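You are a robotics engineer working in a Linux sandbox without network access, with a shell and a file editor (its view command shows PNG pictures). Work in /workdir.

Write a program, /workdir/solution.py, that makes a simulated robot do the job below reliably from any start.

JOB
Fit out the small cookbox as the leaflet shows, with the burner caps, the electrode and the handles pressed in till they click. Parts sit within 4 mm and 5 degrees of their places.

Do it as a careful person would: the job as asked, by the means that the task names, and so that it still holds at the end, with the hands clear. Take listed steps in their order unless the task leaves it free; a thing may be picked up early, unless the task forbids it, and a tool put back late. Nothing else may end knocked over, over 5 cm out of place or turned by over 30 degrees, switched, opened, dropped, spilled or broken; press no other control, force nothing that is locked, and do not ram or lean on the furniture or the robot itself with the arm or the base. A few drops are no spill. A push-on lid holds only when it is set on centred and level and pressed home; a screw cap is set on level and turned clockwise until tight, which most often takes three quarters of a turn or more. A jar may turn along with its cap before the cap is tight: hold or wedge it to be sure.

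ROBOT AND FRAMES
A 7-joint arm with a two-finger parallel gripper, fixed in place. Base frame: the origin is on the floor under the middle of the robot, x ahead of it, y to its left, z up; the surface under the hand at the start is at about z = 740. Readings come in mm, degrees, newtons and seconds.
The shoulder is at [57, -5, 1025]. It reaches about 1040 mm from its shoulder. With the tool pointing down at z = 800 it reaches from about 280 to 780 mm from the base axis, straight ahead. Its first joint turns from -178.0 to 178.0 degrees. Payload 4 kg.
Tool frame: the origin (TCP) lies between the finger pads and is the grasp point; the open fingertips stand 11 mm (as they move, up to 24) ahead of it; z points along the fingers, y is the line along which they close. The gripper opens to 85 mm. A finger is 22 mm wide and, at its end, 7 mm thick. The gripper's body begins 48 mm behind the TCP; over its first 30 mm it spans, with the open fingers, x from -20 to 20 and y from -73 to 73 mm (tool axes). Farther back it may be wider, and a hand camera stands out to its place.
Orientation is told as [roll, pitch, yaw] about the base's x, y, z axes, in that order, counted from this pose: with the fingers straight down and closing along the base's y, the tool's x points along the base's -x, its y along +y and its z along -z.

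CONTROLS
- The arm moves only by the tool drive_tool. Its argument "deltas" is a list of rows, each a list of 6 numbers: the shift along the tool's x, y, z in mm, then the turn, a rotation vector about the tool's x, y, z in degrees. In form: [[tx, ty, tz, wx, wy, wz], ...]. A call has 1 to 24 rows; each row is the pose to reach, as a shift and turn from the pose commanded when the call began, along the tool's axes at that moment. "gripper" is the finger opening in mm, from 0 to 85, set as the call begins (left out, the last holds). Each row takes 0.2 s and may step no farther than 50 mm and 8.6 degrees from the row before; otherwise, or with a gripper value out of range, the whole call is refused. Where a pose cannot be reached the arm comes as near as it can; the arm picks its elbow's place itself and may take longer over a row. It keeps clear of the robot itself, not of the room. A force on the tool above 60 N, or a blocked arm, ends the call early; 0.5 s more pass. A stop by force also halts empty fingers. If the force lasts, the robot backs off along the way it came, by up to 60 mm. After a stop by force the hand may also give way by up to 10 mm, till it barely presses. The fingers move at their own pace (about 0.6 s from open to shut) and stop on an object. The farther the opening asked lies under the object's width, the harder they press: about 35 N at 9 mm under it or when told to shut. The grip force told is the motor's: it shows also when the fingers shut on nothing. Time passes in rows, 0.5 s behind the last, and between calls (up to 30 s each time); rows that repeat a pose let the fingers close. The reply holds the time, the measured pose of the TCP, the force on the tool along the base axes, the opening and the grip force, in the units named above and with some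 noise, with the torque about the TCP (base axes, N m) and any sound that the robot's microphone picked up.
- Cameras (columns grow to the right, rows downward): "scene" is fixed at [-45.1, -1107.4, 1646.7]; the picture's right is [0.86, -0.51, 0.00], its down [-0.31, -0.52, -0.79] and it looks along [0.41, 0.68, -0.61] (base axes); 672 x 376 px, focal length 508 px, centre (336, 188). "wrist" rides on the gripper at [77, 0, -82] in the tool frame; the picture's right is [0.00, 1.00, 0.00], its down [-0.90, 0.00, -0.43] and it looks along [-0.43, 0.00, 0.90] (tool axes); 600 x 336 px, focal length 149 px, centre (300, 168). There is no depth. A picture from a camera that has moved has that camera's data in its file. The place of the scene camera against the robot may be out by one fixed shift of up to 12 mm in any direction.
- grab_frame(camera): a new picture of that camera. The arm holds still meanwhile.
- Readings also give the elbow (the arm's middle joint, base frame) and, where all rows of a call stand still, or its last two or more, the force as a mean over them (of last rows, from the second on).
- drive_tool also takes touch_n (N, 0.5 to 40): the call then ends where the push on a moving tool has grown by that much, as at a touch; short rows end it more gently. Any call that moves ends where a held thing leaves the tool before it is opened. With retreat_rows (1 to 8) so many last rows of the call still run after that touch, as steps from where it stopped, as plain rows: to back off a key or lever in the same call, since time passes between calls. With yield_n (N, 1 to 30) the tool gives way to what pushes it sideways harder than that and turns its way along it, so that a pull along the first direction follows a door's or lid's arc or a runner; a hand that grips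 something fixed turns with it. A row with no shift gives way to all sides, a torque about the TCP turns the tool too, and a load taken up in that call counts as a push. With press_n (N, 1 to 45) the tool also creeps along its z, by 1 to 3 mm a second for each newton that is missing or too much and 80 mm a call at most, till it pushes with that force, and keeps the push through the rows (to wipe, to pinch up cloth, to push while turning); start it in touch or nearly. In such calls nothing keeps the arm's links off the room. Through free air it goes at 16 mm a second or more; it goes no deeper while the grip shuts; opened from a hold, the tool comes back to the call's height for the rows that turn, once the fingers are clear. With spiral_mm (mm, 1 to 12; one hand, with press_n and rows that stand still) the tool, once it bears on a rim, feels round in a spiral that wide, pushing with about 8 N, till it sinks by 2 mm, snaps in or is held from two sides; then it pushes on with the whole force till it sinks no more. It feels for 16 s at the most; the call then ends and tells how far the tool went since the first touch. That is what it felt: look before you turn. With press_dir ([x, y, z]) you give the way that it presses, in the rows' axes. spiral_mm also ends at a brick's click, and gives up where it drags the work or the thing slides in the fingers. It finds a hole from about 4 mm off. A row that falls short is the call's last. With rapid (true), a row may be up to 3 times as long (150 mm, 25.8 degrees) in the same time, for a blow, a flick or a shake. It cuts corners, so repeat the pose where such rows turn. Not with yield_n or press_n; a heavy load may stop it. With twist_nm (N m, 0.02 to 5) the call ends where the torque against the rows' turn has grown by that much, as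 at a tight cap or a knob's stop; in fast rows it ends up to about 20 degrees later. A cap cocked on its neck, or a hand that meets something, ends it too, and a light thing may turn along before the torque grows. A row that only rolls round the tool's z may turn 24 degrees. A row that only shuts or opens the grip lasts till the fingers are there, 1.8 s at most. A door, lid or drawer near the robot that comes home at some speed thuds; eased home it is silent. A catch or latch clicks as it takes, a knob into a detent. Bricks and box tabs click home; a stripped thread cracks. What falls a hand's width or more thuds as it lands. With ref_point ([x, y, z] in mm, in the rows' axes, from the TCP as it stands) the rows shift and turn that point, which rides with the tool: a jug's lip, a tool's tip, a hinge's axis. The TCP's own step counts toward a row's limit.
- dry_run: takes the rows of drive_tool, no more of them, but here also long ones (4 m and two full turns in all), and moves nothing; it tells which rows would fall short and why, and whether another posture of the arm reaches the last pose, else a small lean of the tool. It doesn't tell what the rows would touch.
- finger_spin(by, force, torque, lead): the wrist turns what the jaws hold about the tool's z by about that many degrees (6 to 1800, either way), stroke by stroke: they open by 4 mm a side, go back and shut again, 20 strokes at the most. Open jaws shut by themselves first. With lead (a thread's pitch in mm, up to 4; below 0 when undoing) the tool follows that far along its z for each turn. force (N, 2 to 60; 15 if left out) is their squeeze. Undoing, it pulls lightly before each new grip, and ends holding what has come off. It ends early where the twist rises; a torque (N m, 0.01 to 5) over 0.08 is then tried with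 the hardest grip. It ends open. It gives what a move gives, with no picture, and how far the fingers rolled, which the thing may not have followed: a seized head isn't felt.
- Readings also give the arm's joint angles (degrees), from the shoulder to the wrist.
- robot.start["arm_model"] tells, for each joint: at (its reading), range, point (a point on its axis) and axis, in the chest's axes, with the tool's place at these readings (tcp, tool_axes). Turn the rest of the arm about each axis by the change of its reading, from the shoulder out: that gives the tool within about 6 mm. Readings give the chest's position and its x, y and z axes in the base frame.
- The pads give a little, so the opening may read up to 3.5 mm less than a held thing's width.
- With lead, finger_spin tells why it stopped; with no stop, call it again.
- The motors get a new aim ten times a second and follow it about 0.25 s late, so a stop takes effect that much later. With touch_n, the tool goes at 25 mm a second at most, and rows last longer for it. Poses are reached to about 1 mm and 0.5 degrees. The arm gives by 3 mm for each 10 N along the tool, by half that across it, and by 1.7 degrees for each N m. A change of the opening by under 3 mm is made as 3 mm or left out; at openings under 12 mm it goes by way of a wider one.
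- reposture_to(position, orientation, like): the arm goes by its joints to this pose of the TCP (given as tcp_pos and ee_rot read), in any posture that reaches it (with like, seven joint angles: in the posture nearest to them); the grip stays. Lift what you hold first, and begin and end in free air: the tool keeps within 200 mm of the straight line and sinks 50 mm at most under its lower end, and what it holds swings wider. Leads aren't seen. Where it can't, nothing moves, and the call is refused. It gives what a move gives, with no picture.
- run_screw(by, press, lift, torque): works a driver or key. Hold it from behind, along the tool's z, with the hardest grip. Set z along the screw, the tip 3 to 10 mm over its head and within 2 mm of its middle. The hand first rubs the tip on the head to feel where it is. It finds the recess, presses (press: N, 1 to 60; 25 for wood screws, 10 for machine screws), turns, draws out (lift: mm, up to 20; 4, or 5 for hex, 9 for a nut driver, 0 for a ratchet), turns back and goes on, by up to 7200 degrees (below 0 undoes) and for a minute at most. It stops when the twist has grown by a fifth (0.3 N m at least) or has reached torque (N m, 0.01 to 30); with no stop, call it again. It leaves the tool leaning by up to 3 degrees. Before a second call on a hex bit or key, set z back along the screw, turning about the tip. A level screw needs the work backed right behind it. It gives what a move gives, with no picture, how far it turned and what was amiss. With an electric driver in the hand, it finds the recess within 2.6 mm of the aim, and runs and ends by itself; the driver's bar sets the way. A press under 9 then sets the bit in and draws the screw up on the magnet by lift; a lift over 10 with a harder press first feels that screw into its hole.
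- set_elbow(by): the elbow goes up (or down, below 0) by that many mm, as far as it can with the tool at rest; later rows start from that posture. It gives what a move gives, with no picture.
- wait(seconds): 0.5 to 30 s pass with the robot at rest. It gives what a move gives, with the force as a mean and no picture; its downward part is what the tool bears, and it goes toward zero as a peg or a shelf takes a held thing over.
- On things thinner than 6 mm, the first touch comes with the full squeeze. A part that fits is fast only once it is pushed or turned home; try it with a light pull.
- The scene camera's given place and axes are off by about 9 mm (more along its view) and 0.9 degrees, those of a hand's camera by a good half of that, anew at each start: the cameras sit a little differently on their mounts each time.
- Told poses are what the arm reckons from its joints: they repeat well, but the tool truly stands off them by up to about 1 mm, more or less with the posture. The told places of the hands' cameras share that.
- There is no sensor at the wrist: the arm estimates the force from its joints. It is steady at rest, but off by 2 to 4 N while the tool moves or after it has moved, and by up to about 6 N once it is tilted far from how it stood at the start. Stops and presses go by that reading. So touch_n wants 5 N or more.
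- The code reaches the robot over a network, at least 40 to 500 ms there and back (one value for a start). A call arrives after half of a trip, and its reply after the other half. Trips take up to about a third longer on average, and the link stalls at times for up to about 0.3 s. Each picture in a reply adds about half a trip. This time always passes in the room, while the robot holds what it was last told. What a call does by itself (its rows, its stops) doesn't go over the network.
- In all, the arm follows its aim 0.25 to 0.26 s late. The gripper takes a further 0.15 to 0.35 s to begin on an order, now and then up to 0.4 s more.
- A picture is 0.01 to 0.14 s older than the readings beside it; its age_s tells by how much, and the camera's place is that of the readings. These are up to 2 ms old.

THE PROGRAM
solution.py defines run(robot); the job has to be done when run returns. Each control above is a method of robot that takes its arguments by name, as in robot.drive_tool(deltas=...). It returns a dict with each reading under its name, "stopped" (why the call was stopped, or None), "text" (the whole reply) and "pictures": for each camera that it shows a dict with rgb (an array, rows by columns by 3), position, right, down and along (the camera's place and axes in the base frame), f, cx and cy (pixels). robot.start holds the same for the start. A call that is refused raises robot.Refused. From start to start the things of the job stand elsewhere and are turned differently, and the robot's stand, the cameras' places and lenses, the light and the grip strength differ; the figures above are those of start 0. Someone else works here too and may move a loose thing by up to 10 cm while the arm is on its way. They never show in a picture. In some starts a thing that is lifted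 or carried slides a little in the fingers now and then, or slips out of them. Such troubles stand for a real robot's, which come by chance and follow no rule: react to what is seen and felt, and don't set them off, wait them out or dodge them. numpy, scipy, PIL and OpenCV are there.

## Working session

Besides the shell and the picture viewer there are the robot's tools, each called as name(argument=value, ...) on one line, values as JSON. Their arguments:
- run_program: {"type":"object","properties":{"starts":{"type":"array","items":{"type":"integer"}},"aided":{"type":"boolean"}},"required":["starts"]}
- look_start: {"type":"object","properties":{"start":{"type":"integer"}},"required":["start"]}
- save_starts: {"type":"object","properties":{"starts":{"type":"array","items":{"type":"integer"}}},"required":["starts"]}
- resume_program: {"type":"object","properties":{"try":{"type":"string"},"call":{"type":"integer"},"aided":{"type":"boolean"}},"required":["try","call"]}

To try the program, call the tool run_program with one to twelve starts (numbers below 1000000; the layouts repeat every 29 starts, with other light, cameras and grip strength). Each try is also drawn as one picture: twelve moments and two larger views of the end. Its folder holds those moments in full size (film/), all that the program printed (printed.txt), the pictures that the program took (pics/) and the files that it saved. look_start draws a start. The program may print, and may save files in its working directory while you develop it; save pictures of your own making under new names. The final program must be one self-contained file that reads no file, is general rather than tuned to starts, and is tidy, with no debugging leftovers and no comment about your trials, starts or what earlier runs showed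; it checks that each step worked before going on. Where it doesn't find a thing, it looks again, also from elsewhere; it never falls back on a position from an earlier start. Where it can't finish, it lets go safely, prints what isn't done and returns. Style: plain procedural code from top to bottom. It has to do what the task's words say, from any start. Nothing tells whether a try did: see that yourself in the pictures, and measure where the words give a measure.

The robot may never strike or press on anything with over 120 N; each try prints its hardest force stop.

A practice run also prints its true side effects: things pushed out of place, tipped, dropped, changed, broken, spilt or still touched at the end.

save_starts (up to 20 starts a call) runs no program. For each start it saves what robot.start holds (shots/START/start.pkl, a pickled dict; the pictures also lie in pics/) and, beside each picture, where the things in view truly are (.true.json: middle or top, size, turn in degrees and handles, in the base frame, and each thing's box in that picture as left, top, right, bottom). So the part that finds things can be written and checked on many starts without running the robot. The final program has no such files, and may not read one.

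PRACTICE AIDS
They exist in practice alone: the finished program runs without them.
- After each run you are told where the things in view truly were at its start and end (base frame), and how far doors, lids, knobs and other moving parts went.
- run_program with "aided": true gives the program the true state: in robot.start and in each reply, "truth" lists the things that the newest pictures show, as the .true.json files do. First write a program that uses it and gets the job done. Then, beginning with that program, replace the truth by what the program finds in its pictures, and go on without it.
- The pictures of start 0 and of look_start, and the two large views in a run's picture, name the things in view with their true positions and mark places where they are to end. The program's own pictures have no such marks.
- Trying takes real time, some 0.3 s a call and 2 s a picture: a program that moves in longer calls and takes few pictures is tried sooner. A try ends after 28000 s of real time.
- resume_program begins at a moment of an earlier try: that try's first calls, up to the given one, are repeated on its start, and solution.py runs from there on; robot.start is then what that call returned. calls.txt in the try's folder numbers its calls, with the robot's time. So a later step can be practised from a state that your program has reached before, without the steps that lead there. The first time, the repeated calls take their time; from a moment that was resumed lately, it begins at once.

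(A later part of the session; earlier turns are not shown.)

View /workdir/v/a.png

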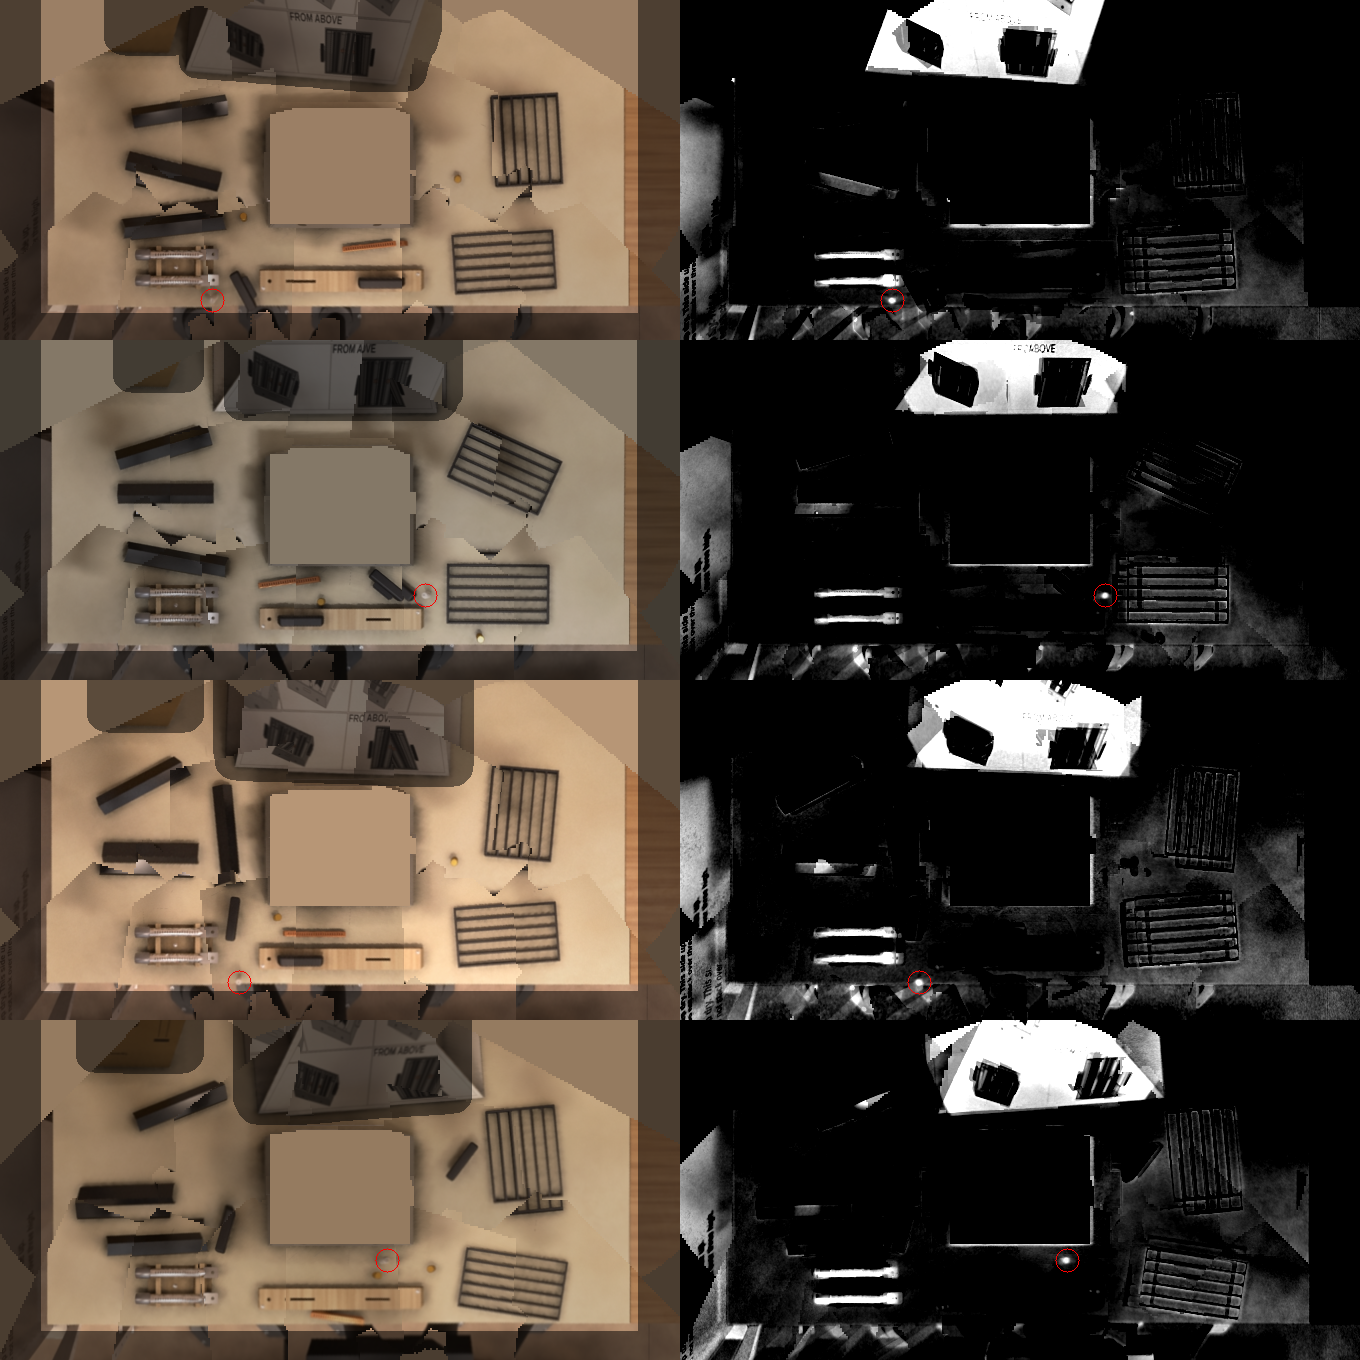

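```bash
cd /workdir && ls && wc -l src/*.py && cat mk.sh && cat src/a_core.py src/b_shapes.py
```

```text
base.py
box2.pkl
boxes.pkl
cal.pkl
collect.py
det.sh
det_a.pkl
det_b.pkl
dev.py
dim2.py
dim3.py
dim4.py
dimfit.py
ed.py
exp.py
exph.py
fitbox2.py
fitpad.py
fitparts.py
ins.py
js.py
lay.py
lg.sh
lst.py
mk.sh
mont.py
odd.py
off.py
old
pics
pl.sh
runs
shots
show.py
solution.py
src
start0
story.py
t.py
t1.py
t10.py
t2.py
t3.py
t4.py
t5.py
t6.py
t7.py
t8.py
t9.py
v
  189 src/a_core.py
  173 src/b_shapes.py
  185 src/c_vision.py
   16 src/d_find.py
  347 src/e_parts.py
  335 src/f_plan.py
  191 src/g_look.py
  279 src/h_act.py
 1715 total
cd /workdir; cat src/*.py > solution.py; [ "$1" = final ] || sed "s/@INJECT@/'$1'.split()/" dev.py >> solution.py; python -m pyflakes solution.py 2>/dev/null | head; python -c "import ast;ast.parse(open('solution.py').read())" && wc -l solution.py
"""Fits out the small cookbox: burners, caps, tube, electrode, tents, grates and handles.

Poses are 4x4 matrices in the base frame; lengths are in mm and angles in degrees.
"""
from functools import cache
from itertools import product
from types import SimpleNamespace

import cv2
import numpy as np
from numpy.linalg import inv, norm
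from scipy.ndimage import map_coordinates
from scipy.spatial import ConvexHull
from scipy.spatial.transform import Rotation

S = SimpleNamespace()                       # all that is known about the robot and the table

DOWN = np.diag([-1.0, 1.0, -1.0, 1.0])      # fingers straight down, closing along y
UPPER_ARM, FOREARM, HAND = 420.8, 314.4, 309.5
CONTRAST = np.array([[0.33, 1.5, 0], [0.34, -1.5, -1.5], [0.33, 0, 1.5]])      # rgb to light, red, blue
CELL = 2
PLAN = np.moveaxis(np.mgrid[-420:420:CELL, -680:680:CELL, :1][..., 0], 0, -1)    # map cells around the cookbox
POSE_NOISE = np.diag(np.square([0.35, 0.35, 0.35, 0.2, 0.2, 0.2]))


# ---------------------------------------------------------------- poses

def shift(x=0.0, y=0.0, z=0.0):
    pose = np.eye(4)
    pose[:3, 3] = x, y, z
    return pose


def turn(x=0.0, y=0.0, z=0.0):
    """The rotation by this rotation vector."""
    pose = np.eye(4)
    pose[:3, :3] = cv2.Rodrigues(np.radians([x, y, z], dtype=float))[0]
    return pose


def rotvec(pose):
    return Rotation.from_matrix(pose[..., :3, :3]).as_rotvec(degrees=True)


def apply(pose, points):
    """Points carried by one pose or by a stack of poses."""
    points = np.asarray(points, float)
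    place = pose[..., :3, 3] if points.ndim == 1 else pose[..., None, :3, 3]
    return points @ np.swapaxes(pose[..., :3, :3], -1, -2) + place


def nudged(pose, step):
    """The pose shifted by step[:3] and turned in place by step[3:], in the outer axes."""
    result = turn(*step[3:]) @ pose
    result[:3, 3] = pose[:3, 3] + step[:3]
    return result


def between(start, end):
    """The step that nudges one pose into the other."""
    return np.r_[end[:3, 3] - start[:3, 3], rotvec(end @ inv(start))]


def around(pose, axes=np.eye(4), **ranges):
    """A stack of poses near this one: x, y, z shift along the axes, roll, pitch, yaw turn about them.

    Each range is (extent either way, step).
    """
    values = [np.arange(-extent, extent + step / 2, step)
              for extent, step in (ranges.get(name, (0, 1)) for name in ("x", "y", "z", "roll", "pitch", "yaw"))]
    shifts, turns = (np.array(list(product(*three))) @ axes[:3, :3].T for three in (values[:3], values[3:]))
    poses = np.repeat([turn(*angles) @ pose for angles in turns], len(shifts), axis=0)
    poses[:, :3, 3] = pose[:3, 3] + np.tile(shifts, (len(turns), 1))
    return poses


def wrapped(angle):
    return (angle + 180) % 360 - 180


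def unit(vectors):
    return vectors / np.maximum(norm(vectors, axis=-1, keepdims=True), 1e-9)


def lean_and_yaw(pose):
    """Splits a rotation into a yaw followed by a lean about a level axis."""
    axis = np.cross([0, 0, 1], pose[:3, 2])
    lean = unit(axis) * np.degrees(np.arctan2(norm(axis), pose[2, 2]))
    level = turn(*-lean) @ pose
    return lean, np.degrees(np.arctan2(level[1, 0], level[0, 0]))


# ---------------------------------------------------------------- the arm

def bearing(points):
    """Direction and level distance from the shoulder."""
    d = np.asarray(points)[..., :2] - S.shoulder[:2]
    return np.degrees(np.arctan2(d[..., 1], d[..., 0])), norm(d, axis=-1)


def arm_cost(poses):
    """How awkward tool poses are with the elbow up; infinite where they are out of reach."""
    along = poses[:, :3, 2]
    wrist = poses[:, :3, 3] - HAND * along - S.shoulder
    span = norm(wrist, axis=1)
    fold = (span ** 2 + FOREARM ** 2 - UPPER_ARM ** 2) / (2 * span * FOREARM)
    slope = np.arcsin(wrist[:, 2] / span) - np.arccos(np.clip(fold, -1, 1))
    outward = unit(wrist * [1, 1, 0])
    forearm = outward * np.cos(slope)[:, None] + np.outer(np.sin(slope), [0, 0, 1])
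    bend = np.degrees(np.arccos(np.clip((forearm * along).sum(1), -1, 1)))
    side = np.cross([0, 0, 1], outward)
    hinge = np.cross(forearm, along)
    crook = (hinge * side).sum(1)
    hinge = hinge + 0.5 * side
    roll = np.degrees(np.arctan2((hinge * poses[:, :3, 0]).sum(1), -(hinge * poses[:, :3, 1]).sum(1)))
    cost = (roll / 160) ** 2 + np.maximum(abs(roll) - 150, 0) / 4
    cost += np.maximum(span - 705, 0) / 10 + np.maximum(275 - span, 0) / 12 + 6 * np.maximum(0.35 - crook, 0)
    return np.where((span > 251) & (span < 727) & (bend < 113) & (crook > 0.1), cost, np.inf)


def read(reply, aim=None):
    """Takes in a reply and updates the estimate of the pose that the arm is commanded to."""
    S.reply = reply
    S.tool = shift(*reply["tcp_pos"])
    S.tool[:3, :3] = Rotation.from_euler("xyz", reply["ee_rot"], degrees=True).as_matrix()
    S.tool = S.tool @ DOWN
    S.gap = reply["finger_gap"]
    S.heard += " ".join(line for line in reply["text"].splitlines() if line.startswith("heard"))
    miss = np.zeros(6) if aim is None else between(aim, S.tool)
    if aim is None or reply["stopped"] or norm(miss[:3]) > 6 or norm(miss[3:]) > 3:
        S.aim, S.doubt = S.tool, POSE_NOISE
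        return False
    lever = np.eye(6)
    lever[:3, 3:] = np.radians(np.cross(np.eye(3), aim[:3, 3] - S.aim[:3, 3]).T)
    doubt = lever @ S.doubt @ lever.T + 0.01 * POSE_NOISE
    gain = doubt @ inv(doubt + POSE_NOISE * (1 + (norm(reply["ft_force"]) / 6) ** 4))
    S.aim, S.doubt = nudged(aim, gain @ miss), doubt - gain @ doubt
    return True


def rows_for(poses):
    steps = [inv(S.aim) @ pose for pose in poses]
    return [np.r_[step[:3, 3], rotvec(step)].tolist() for step in steps]


def drive(poses, **options):
    """Runs through the poses, one per row unless they lie too far apart. True if the arm got to the last of them."""
    poses = [pose for start, end in zip([S.aim, *poses], poses) for pose in line(start, end)]
    for first in range(0, len(poses), 24):
        part = poses[first:first + 24]
        if not read(S.robot.drive_tool(deltas=rows_for(part), **options), part[-1]):
            return False
    return True


def line(start, end, step=40.0):
    change = between(start, end)
    count = int(max(norm(change[:3]) / step, norm(change[3:]) / 7)) + 1
    return [nudged(start, change * (k + 1) / count) for k in range(count)]


def move(goal, step=40.0, **options):
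    return drive(line(S.aim, goal, step), **options)


def set_gap(gap):
    drive([S.aim] * 2, gripper=float(np.clip(gap, 0, 85)))


def swing(start, goal):
    """Poses from start to goal that turn the hand the way round that its last joint allows."""
    (lean0, yaw0), (lean1, yaw1) = lean_and_yaw(start @ DOWN), lean_and_yaw(goal @ DOWN)
    middle0, middle1 = (bearing(apply(pose, [0, 0, -HAND]))[0] - 180 for pose in (start, goal))
    roll = S.reply["joint angles"][6]
    yaw0 = middle0 + roll + wrapped(yaw0 - middle0 - roll)
    yaw1 = middle1 + wrapped(yaw1 - middle1)
    way = goal[:3, 3] - start[:3, 3]
    count = int(max(norm(way) / 38, np.hypot(yaw1 - yaw0, norm(lean1 - lean0)) / 6.8)) + 1
    nearest = min(260, bearing(start[:3, 3])[1], bearing(goal[:3, 3])[1])
    poses = []
    for part in np.arange(1, count + 1) / count:
        place = start[:3, 3] + part * way
        out = place[:2] - S.shoulder[:2]
        place[:2] += unit(out) * max(0, nearest - norm(out))
        lean, yaw = lean0 + part * (lean1 - lean0), yaw0 + part * (yaw1 - yaw0)
        poses.append(shift(*place) @ turn(*lean) @ turn(z=yaw) @ DOWN)
    return poses


# ---------------------------------------------------------------- shapes, as unions of convex solids

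def block(x0, x1, y0, y1, z0, z1):
    return np.array(list(product((x0, x1), (y0, y1), (z0, z1))), float)


def ring(x, y, radius, z, sides=20):
    angles = np.arange(sides) * 2 * np.pi / sides
    return np.c_[x + radius * np.cos(angles), y + radius * np.sin(angles), np.full(sides, z)]


def oblong(x0, x1, y0, y1, z):
    return np.array([[x0, y0, z], [x1, y0, z], [x1, y1, z], [x0, y1, z]], float)


def post(x, y, radius, z0, z1):
    return np.r_[ring(x, y, radius, z0), ring(x, y, radius, z1)]


def rod(y, z, radius, x0, x1):
    return post(y, z, radius, x0, x1)[:, [2, 0, 1]]


def rounded(corners, radius):
    ball = np.concatenate([ring(0, 0, np.cos(a), np.sin(a), 12) for a in np.radians(range(-90, 91, 30))])
    core = corners - radius * np.sign(corners - corners.mean(0))
    return np.unique((core[:, None] + radius * ball).reshape(-1, 3).round(6), axis=0)


def make_shape(solids, marks=(), spacing=2.5):
    """Face planes, edge samples and skin samples of solids; marks are outlines on upward faces."""
    planes, edges, skin = [], [], []
    for corners in solids:
        hull = ConvexHull(corners)
        normals = hull.equations[:, :3]
        planes.append(np.unique(hull.equations.round(5), axis=0))
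        for i, triangle in enumerate(corners[hull.simplices]):
            n = int(np.ptp(triangle, axis=0).max() / spacing) + 1
            a, b = np.triu_indices(n + 1)
            skin.append(np.c_[a, b - a, n - b] @ triangle / n)
            edges += [(*np.delete(triangle, k, 0), normals[i], normals[j])
                      for k, j in enumerate(hull.neighbors[i]) if j > i and normals[i] @ normals[j] < 0.9999]
    for mark in marks:
        edges += [(a, b, (0, 0, 1), (0, 0, 0.5)) for a, b in zip(mark, np.roll(mark, 1, 0))]
    samples = []
    for a, b, left, right in edges:
        n = max(1, int(norm(b - a) / spacing))
        samples += [(a + (b - a) * (k + 0.5) / n, (b - a) / n, left, right) for k in range(n)]
    points, along, left, right = np.array(samples).swapaxes(0, 1)
    corners = np.concatenate(solids)
    skin = np.concatenate([corners, points, *skin])
    skin = skin[np.unique((skin / spacing / 1.5).round(), axis=0, return_index=True)[1]]
    return SimpleNamespace(solids=solids, planes=planes, corners=corners, skin=skin, points=points, along=along,
                           left=left, right=right, sharp=(left * right).sum(1) < 0.8,
                           radius=norm(corners, axis=1).max())


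def box_shape():
    """The cookbox: origin on the table under its middle, x to its back, y to its left."""
    solids = [block(-108.7, 108.7, -139.7, 139.7, 12.2, 14.6), post(-42.1, 0, 9.7, 14, 26.2)]
    marks = [ring(-42.1, 0, 3.8, 26.2)]
    for s in (1, -1):
        solids += [block(s * 104.3, s * 108.7, -139.7, 139.7, 12.2, 90.2),      # walls
                   block(-108.7, 108.7, s * 135.3, s * 139.7, 12.2, 90.2),
                   rod(s * 106.5, 90.2, 2.05, -139.7, 139.7)[:, [1, 0, 2]],      # rim
                   rod(s * 137.4, 90.2, 2.05, -108.7, 108.7),
                   block(-36, 36, s * 139.7, s * 166.1, 67.8, 77.4),            # handle bracket
                   block(s * 87.7, s * 104.3, -135.3, 135.3, 48.5, 53),       # tent ledge
                   block(-104.3, 104.3, s * 128.2, s * 135.3, 75.6, 81),      # grate ledges
                   block(s * 99.7, s * 104.3, -135.3, 135.3, 75.6, 81),
                   block(57.3, 80.2, s * 60.5, s * 83.7, 14, 35.1),             # post and peg
                   post(68.5, s * 72, 2.2, 35, 48.5),
                   block(-75.9, -68.3, s * 59, s * 85, 14, 25.2),               # beds of cradle and fork
                   block(12.5, 27.3, s * 33.2, s * 38.8, 14, 29.7)]
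        marks.append(oblong(-25.2, 25.2, s * 152, s * 158.4, 77.4))
        for t in (1, -1):
            solids += [block(-75.9, -68.3, s * 72 + t * 13.1, s * 72 + t * 17.7, 14, 41.6),
                       block(19.9 + t * 7.4, 19.9 + t * 11.7, s * 33.2, s * 38.8, 14, 39)]
            solids += [block(s * 89.4, s * 104.3, t * y - 1.5, t * y + 1.5, 52, 60.7) for y in (25.2, 46.8, 97.3)]
    return make_shape(solids, marks, 4)


@cache
def hand_shape(gap):
    """The gripper with its linkage, camera and wrist, in the tool frame."""
    half, tip = gap / 2, fingertip(gap)
    crank = np.arcsin(37 / 57.5) - np.arcsin((half - 5.7) / 57.5)
    inner, outer = (half + 7.5, tip - 44.5), (half + 25.5, tip - 51)
    knuckle = (30.6 + 31.5 * np.cos(crank) + 3.8 * np.sin(crank), -83.5 + 31.5 * np.sin(crank) - 3.8 * np.cos(crank))
    links = (([inner, (half + 6, tip - 22)], 5.5, 8), ([inner, outer], 5.5, 13.5),
             ([inner, (13.2, -77.5)], 6, 19.5), ([outer, knuckle, (30.6, -83.5)], 6.5, 13.5))
    finger = [block(-11, 11, half, half + 7.5, tip - 38, tip)]
    finger += [np.concatenate([rod(y, z, radius, -width, width) for y, z in joints]) for joints, radius, width in links]
    body = [np.r_[oblong(-22, 22, -14, 14, -56), post(0, 0, 39, -66, -150)],
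            post(0, 0, 48, -150, -350), block(40, 98, -22, 22, -73, -135)]
    return make_shape(finger + [solid * [1, -1, 1] for solid in finger] + body, spacing=4)


def pads_shape(gap):
    """The finger pads as the camera sees them, with their rounded tips and the brackets behind them."""
    half, tip = gap / 2, fingertip(gap)
    ends = [post(x, tip - 4.5, 4.5, half, half + 6.5)[:, [0, 2, 1]] for x in (-6.5, 6.5)]
    finger = [np.concatenate([*ends, oblong(-11, 11, half, half + 6.5, tip - 37)]),
              np.r_[oblong(-8, 8, half + 6, half + 8, tip - 11), block(-8, 8, half + 6, half + 12.5, tip - 19, tip - 44)]]
    return make_shape(finger + [solid * [1, -1, 1] for solid in finger], spacing=1.5)


def fingertip(gap):
    """How far the fingertips stand ahead of the TCP."""
    return np.sqrt(57.5 ** 2 - (gap / 2 - 5.7) ** 2) - 33


def crossing(planes, origins, ways):
    """Where lines enter and leave a convex solid; they miss it where entry lies beyond exit."""
    rate = ways @ planes[:, :3].T
    at = -(origins @ planes[:, :3].T + planes[:, 3] + 0.05) / np.where(abs(rate) < 1e-9, 1e-9, rate)
    return np.where(rate < -1e-9, at, -1e9).max(-1), np.where(rate < -1e-9, 1e9, at).min(-1)


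SHAPES = {
    "box": box_shape(),
    "burner": make_shape(
        [np.r_[rod(0, 0, 11.4, -81, -57), rod(0, 0, 9, -83, -52.2)], np.r_[rod(0, 0, 8.3, -52.5, 46), rod(0, 0, 3.7, 56, 56)],
         block(52, 82.2, -11, 11, -1, 1.8)], [ring(70.8, 0, 3.5, 1.8)]),
    "cap": make_shape([np.r_[post(0, 0, 7.75, -8.6, 7.5), ring(0, 0, 6.9, 9)]]),
    "tube": make_shape([block(-58, 58, -5.6, 5.6, -6.7, 6.8)]),
    "electrode": make_shape(
        [np.r_[post(0, 0, 6.9, -10.5, 9.6), ring(0, 0, 5.1, 12.9)], post(0, 0, 3.6, -19.7, -10), post(0, 0, 1, 12, 20)]),
    "tent": make_shape(
        [np.array([(x, s * y, z) for x in (-96.8, 96.8) for y, z in ((0, 12.3), (0, 10.5), (21.8, -2.8), (21.8, -4.6))])
         for s in (1, -1)] + [block(-96.8, 96.8, s * 20.3, s * 21.8, -12.1, -2.8) for s in (1, -1)]),
    "grate": make_shape(
        [block(s * 97.7, s * 102.2, -66.3, 66.3, -4.6, 4.1) for s in (1, -1)]
        + [block(-97.7, 97.7, y - 2.3, y + 2.3, -4.6, 4.1) for y in 25.6 * np.arange(-2.5, 3)], spacing=4),
    "handle": make_shape([rounded(block(-44.7, 44.7, -9.8, 9.8, -5.6, 16.6), 4.8), block(-25, 25, -1.6, 1.6, -16.7, -5)]),
    "handle rack": make_shape(
        [block(-158, 158, -22.3, 22.3, 0, 17.2)], [oblong(x - 26, x + 26, -2.9, 2.9, 17.2) for x in (-81.7, 77.5)], 4),
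    "burner rack": make_shape(
        [block(-63, 63, -45.5, 45.5, 0, 4.2)] + [block(x - 5, x + 5, -45.5, 45.5, 4, 10) for x in (-47, 37)]
        + [block(x - 5, x + 5, *y, 4, 20.5) for x in (-47, 37) for y in ((-45.5, -36.5), (-17.3, 17.3), (36.5, 45.5))]),
}


SHELL = make_shape([block(-110, 110, -141, 141, 5, 92), block(-36, 36, -167, 167, 67, 78)], spacing=50)
ON_SIDE = shift(z=10) @ turn(x=90)

# For each kind: how many there are, their colour and the height at which it shows best, how far off
# their height may be, the fit that is beyond doubt, and the ways in which they come to rest.
KINDS = {kind: SimpleNamespace(count=count, colour=colour, height=height, rise=rise, sure=sure, rests=rests)
         for kind, count, colour, height, rise, sure, rests in (
    ("grate", 2, "black", 6, 0.02, 0.36, [shift(z=5)]),
    ("tent", 3, "glossy", 6, 0.02, 0.44, [shift(z=12.4), shift(z=10) @ turn(x=145), shift(z=10) @ turn(x=-145)]),
    ("burner", 2, "steel", 15, 4.5, 0.33, [shift(z=10.5) @ turn(z=yaw) @ turn(y=0.8) for yaw in (0, 180)]),
    ("handle", 2, "black", 15, 4.5, 0.48, [shift(z=17), ON_SIDE, turn(z=180) @ ON_SIDE, shift(z=17) @ turn(x=180)]),
    ("handle rack", 1, "wood", 15, 0.02, 0.3, [turn(z=yaw) for yaw in (0, 180)]),
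    ("burner rack", 1, "wood", 6, 0.02, 0.27, [turn(z=yaw) for yaw in range(0, 360, 90)]),
    ("tube", 1, "copper", 6, 4.5, 0.35, [shift(z=7)]),
    ("cap", 2, "brass", 6, 4.5, 0.35,
     [shift(z=8.75)] + [shift(z=-2) @ turn(z=yaw) @ ON_SIDE for yaw in range(0, 180, 45)]),
    ("electrode", 1, "white", 30, 4.5, 0.28,
     [shift(z=20)] + [shift(z=-3) @ turn(z=yaw) @ ON_SIDE for yaw in range(0, 360, 45)]))}

# The steps of the leaflet: each kind's places in the cookbox, and the turn after which a part is the same again.
LEAFLET = {"burner": ([shift(-2.2, y, 37.8) for y in (72, -72)], 360),
           "cap": ([shift(68.5, y, 48) for y in (72, -72)], 30),
           "tube": ([shift(19.9, 0, 37.8) @ turn(z=90)], 180),
           "electrode": ([shift(-42.1, 0, 37)], 30),
           "tent": ([shift(0, y, 66) for y in (0, 72, -72)], 180),
           "grate": ([shift(0, y, 86.9) for y in (67.5, -67.5)], 180),
           "handle": ([shift(0, y, 83) for y in (155.2, -155.2)], 180)}
CLICKING = {"cap": 3, "electrode": 3, "handle": 4}      # parts that click, and how far over their seats the press begins
```

```bash
cd /workdir && cat src/c_vision.py src/d_find.py
```

```text
# ---------------------------------------------------------------- pictures

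def make_thing(kind, pose):
    return SimpleNamespace(kind=kind, shape=SHAPES[kind], pose=pose, seat=None, score=0)


def without(things, left_out):
    return [thing for thing in things if not any(thing is other for other in left_out)]


def best_of(things):
    return max(things, key=lambda thing: thing.score)


def make_view(picture):
    told = shift(*picture["position"])
    told[:3, :3] = Rotation.from_matrix(np.c_[picture["right"], picture["down"], picture["along"]]).as_matrix()
    return SimpleNamespace(told=told, tool=S.tool, gap=S.gap, focal=picture["f"], clear=None,
                           middle=np.array([picture["cx"], picture["cy"]]) - 0.5,
                           rgb=cv2.GaussianBlur(picture["rgb"].astype(np.float32), (0, 0), 0.6))


def photo():
    view = make_view(S.robot.grab_frame(camera="wrist")["pictures"]["wrist"])
    mask_hand(view)
    return view


def project(view, points):
    """Pixel places of points; those behind the camera land far outside the picture."""
    seen = apply(inv(view.told @ S.mount), points)
    depth = seen[..., 2:]
    return np.where(depth > 5, view.focal * seen[..., :2] / np.maximum(depth, 5) + view.middle, -999)


def sample(image, pixels, method=cv2.INTER_LINEAR):
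    """Values of an image at pixel places."""
    count = pixels.size // 2
    values = cv2.remap(image, np.resize(pixels.astype(np.float32), (count // 256 + 1, 256, 2)), None, method)
    return values.reshape(-1, *image.shape[2:])[:count].reshape(pixels.shape[:-1] + image.shape[2:])


def paint(image, pixels, value, margin=0):
    """Fills the convex hull of some pixel places, widened by a margin."""
    outline = cv2.convexHull(pixels.round().astype(np.int32))
    cv2.fillConvexPoly(image, outline, value)
    cv2.polylines(image, [outline], True, value, max(1, 2 * margin))


def mask_hand(view, margin=2):
    """Notes which pixels of a view the gripper leaves clear."""
    view.clear = np.zeros(view.rgb.shape[:2], np.uint8)
    view.clear[3:-3, 3:-3] = 1
    for solid in hand_shape(round(view.gap)).solids[:-2]:
        pixels = project(view, apply(view.tool, np.maximum(solid, [-99, -99, -72])))
        paint(view.clear, pixels[pixels[:, 1] > 0], 0, margin)


def in_sight(view, points, others):
    """Which points lie in the picture and are hidden neither by the gripper nor by other things."""
    seen = sample(view.clear, project(view, points), cv2.INTER_NEAREST) > 0
    for other in others:
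        local = apply(inv(other.pose), points[seen])
        ways = unit((inv(other.pose) @ view.told @ S.mount)[:3, 3] - local)
        near = np.flatnonzero(norm(np.cross(local, ways), axis=1) < other.shape.radius)
        free = np.ones(len(local), bool)
        for planes in other.shape.planes:
            enter, leave = crossing(planes, local[near], ways[near])
            hit = np.maximum(enter, 0.3) < leave
            free[near[hit]], near = False, near[~hit]
        seen[seen] = free
    return seen


# ---------------------------------------------------------------- fitting shapes to edges

def shown_edges(thing, view, others, outline):
    """Indices of the edge samples that a view shows; with outline, only those against the background."""
    shape = thing.shape
    ways = unit((inv(thing.pose) @ view.told @ S.mount)[:3, 3] - shape.points)
    left, right = (ways * shape.left).sum(1) > 0, (ways * shape.right).sum(1) > 0
    index = np.flatnonzero((left != right) | (left & right & shape.sharp & (not outline)))
    for planes in shape.planes if outline else ():
        enter, leave = crossing(planes, shape.points[index], ways[index])
        index = index[enter > leave]
    return index[in_sight(view, apply(thing.pose, shape.points[index]), [thing, *others])]


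def match_edges(thing, view, index, reach):
    """Looks across each edge sample for the picture's edge, up to reach pixels away.

    Gives the points, the pixels by which they move per mm, the offsets found and their weights.
    """
    points = apply(thing.pose, thing.shape.points[index])
    pixels = project(view, points)
    rates = project(view, points[:, None] + 0.01 * np.eye(3)) * 100 - 100 * pixels[:, None]
    along = np.einsum("ni,nij->nj", thing.shape.along[index] @ thing.pose[:3, :3].T, rates)
    length, along = norm(along, axis=1), unit(along)
    across = along[:, ::-1] * [1, -1]
    steps = np.arange(-reach - 1, reach + 1.01, 0.5)
    lines = pixels[:, None] + steps[:, None] * across[:, None]
    strips = [sample(view.rgb, lines + side * along[:, None], cv2.INTER_CUBIC) / S.table_colour @ CONTRAST
              for side in (-0.7, 0.7)]
    profile = (strips[0] + strips[1]) / 2
    slope = norm(profile[:, 2:] - profile[:, :-2], axis=2)
    before, here, after = slope[:, :-2], slope[:, 1:-1], slope[:, 2:]
    askew = norm(strips[0] - strips[1], axis=2)[:, 2:-2]
    light = np.maximum(profile[:, 2:-2, 0], 0) + 0.15
    strength = (here > before) * (here >= after) * (here - 0.5 * askew) / light
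    best = np.arange(len(index)), (strength * light ** 0.6 * np.exp(-1.1 * (steps[2:-2] / reach) ** 2)).argmax(1)
    fine = 0.25 * (before - after)[best] / np.minimum((before - 2 * here + after)[best], -1e-6)
    return SimpleNamespace(points=points, rates=np.einsum("nij,nj->ni", rates, across), length=np.minimum(length, 4) / 2,
                           offsets=steps[2:-2][best[1]] + np.clip(fine, -0.25, 0.25),
                           weights=np.clip((strength[best] - 0.025) / 0.12, 0, 1))


def fit(thing, views, spread, reaches=(3, 2, 1.5), others=(), axes=np.eye(4), trust=0):
    """Moves a thing till its edges match the views, and returns the share of them that is borne out.

    spread tells how far it may be off, as shifts along and turns about the given axes.
    With trust, the camera mount is corrected too, and the views count that much toward it.
    """
    prior = np.diag(1 / np.square([*spread, *[1e-4] * 6]))
    if trust:
        prior[6:, 6:] = S.mount_certainty / trust
    moved = np.zeros(12)
    for reach in reaches:
        rows, matches = [], []
        for view in views:
            index = shown_edges(thing, view, others, reach > 3)
            if len(index):
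                match, lens = match_edges(thing, view, index, reach), view.told @ S.mount
                swings = [np.radians(np.cross(match.points - pose[:3, 3], match.rates)) for pose in (thing.pose, lens)]
                rows.append(np.c_[match.rates @ axes[:3, :3], swings[0] @ axes[:3, :3],
                                  -match.rates @ lens[:3, :3], -swings[1] @ lens[:3, :3]])
                matches.append((match.offsets, match.weights, match.length))
        if not rows:
            return 0.0
        rows, (offsets, weights, length) = np.concatenate(rows), np.concatenate(matches, axis=1)
        step = np.zeros(12)
        for scale in reach * np.array([1, 0.6, 0.4, 0.3, 0.25, 0.25, 0.25]):
            weighted = rows.T * weights * length / (1 + ((offsets - rows @ step) / scale) ** 2)
            step = np.linalg.solve(weighted @ rows + prior, weighted @ offsets - prior @ moved)
        moved += step
        thing.pose = nudged(thing.pose, (step[:6].reshape(2, 3) @ axes[:3, :3].T).ravel())
        S.mount = S.mount @ nudged(np.eye(4), step[6:] * bool(trust))
    if trust:
        S.mount_certainty = trust * inv(inv(weighted @ rows + prior)[6:, 6:])
    return np.average(weights * np.exp(-((offsets - rows @ step) / 0.9) ** 2), weights=length)


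def edge_merit(thing, views, poses, others=(), outline=True, reach=1.5):
    """For poses near a thing's own, how much contrast the views show across its edges, up to reach pixels away."""
    merit = np.zeros(len(poses))
    for view in views:
        index = shown_edges(thing, view, others, outline)
        stride = len(index) // (150 if outline else 400) + 1
        if len(index):
            points, along = thing.shape.points[index[::stride]], thing.shape.along[index[::stride]]
            pixels = project(view, apply(poses, points))
            across = unit(project(view, apply(poses, points + along)) - pixels)[..., ::-1] * [reach, -reach]
            left, right = (sample(view.rgb, pixels + side) / S.table_colour @ CONTRAST for side in (across, -across))
            contrast = norm(left - right, axis=2) / (left[..., 0] + right[..., 0] + 0.3)
            merit += (np.tanh(4 * contrast) * sample(view.clear, pixels, cv2.INTER_NEAREST)).sum(1)
    return merit


def scan(thing, views, poses, others=(), outline=True):
    """Puts a thing at whichever of these nearby poses lays its edges best on those of the views."""
    merit = edge_merit(thing, views, poses, others, outline)
    thing.pose = poses[merit.argmax()] if merit.any() else thing.pose


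def breed(thing, poses, merit, spreads, count):
    """Moves a thing to a pose of high merit, by scattering the best poses so far by each spread in turn."""
    levers = norm(thing.shape.corners[:, [[1, 2], [0, 2], [0, 1]]], axis=2).max(0)
    for spread in spreads:
        steps = np.tile(np.eye(4), (count, 1, 1))
        steps[:, :3, :3] = Rotation.from_rotvec(S.random.normal(0, spread, (count, 3)) / (levers + 8)).as_matrix()
        steps[:, :3, 3] = S.random.normal(0, spread, (count, 3)) * S.random.choice([0.2, 0.6, 1.5], (count, 3))
        poses = np.r_[poses, np.resize(poses, steps.shape) @ steps]
        poses = poses[np.argsort(-merit(poses))[:count // 20]]
        thing.pose = poses[0]


def calibrate_on_fingers(views):
    """Finds how the camera sits on its mount from the open fingers, which stay put in all these views."""
    still = SimpleNamespace(**vars(views[0]))
    offsets = [between(inv(still.tool) @ still.told, inv(view.tool) @ view.told) for view in views]
    S.camera = nudged(inv(still.tool) @ still.told, np.mean(offsets, axis=0))
    still.told, still.clear = S.camera, np.ones_like(still.clear)
    still.rgb = np.percentile([view.rgb for view in views], 80, axis=0).astype(np.float32)
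    pads = SimpleNamespace(shape=pads_shape(still.gap), pose=np.eye(4))
    links = SimpleNamespace(shape=make_shape(hand_shape(round(still.gap)).solids[3:9:5]), pose=np.eye(4))
    S.mount, S.mount_certainty = np.eye(4), np.diag(1 / np.square([5, 5, 6, 0.5, 0.5, 0.5]))
    scan(pads, [still], around(pads.pose, S.camera, x=(14, 2), y=(14, 2), z=(24, 3)), [links])
    scan(pads, [still], around(pads.pose, S.camera, x=(3, 1), y=(3, 1), z=(4, 1)), [links])
    S.mount, pads.pose = inv(pads.pose @ S.camera) @ S.camera, np.eye(4)
    return fit(pads, [still], [1e-4] * 6, (3, 2, 1.5, 1.5), [links], trust=4)
```

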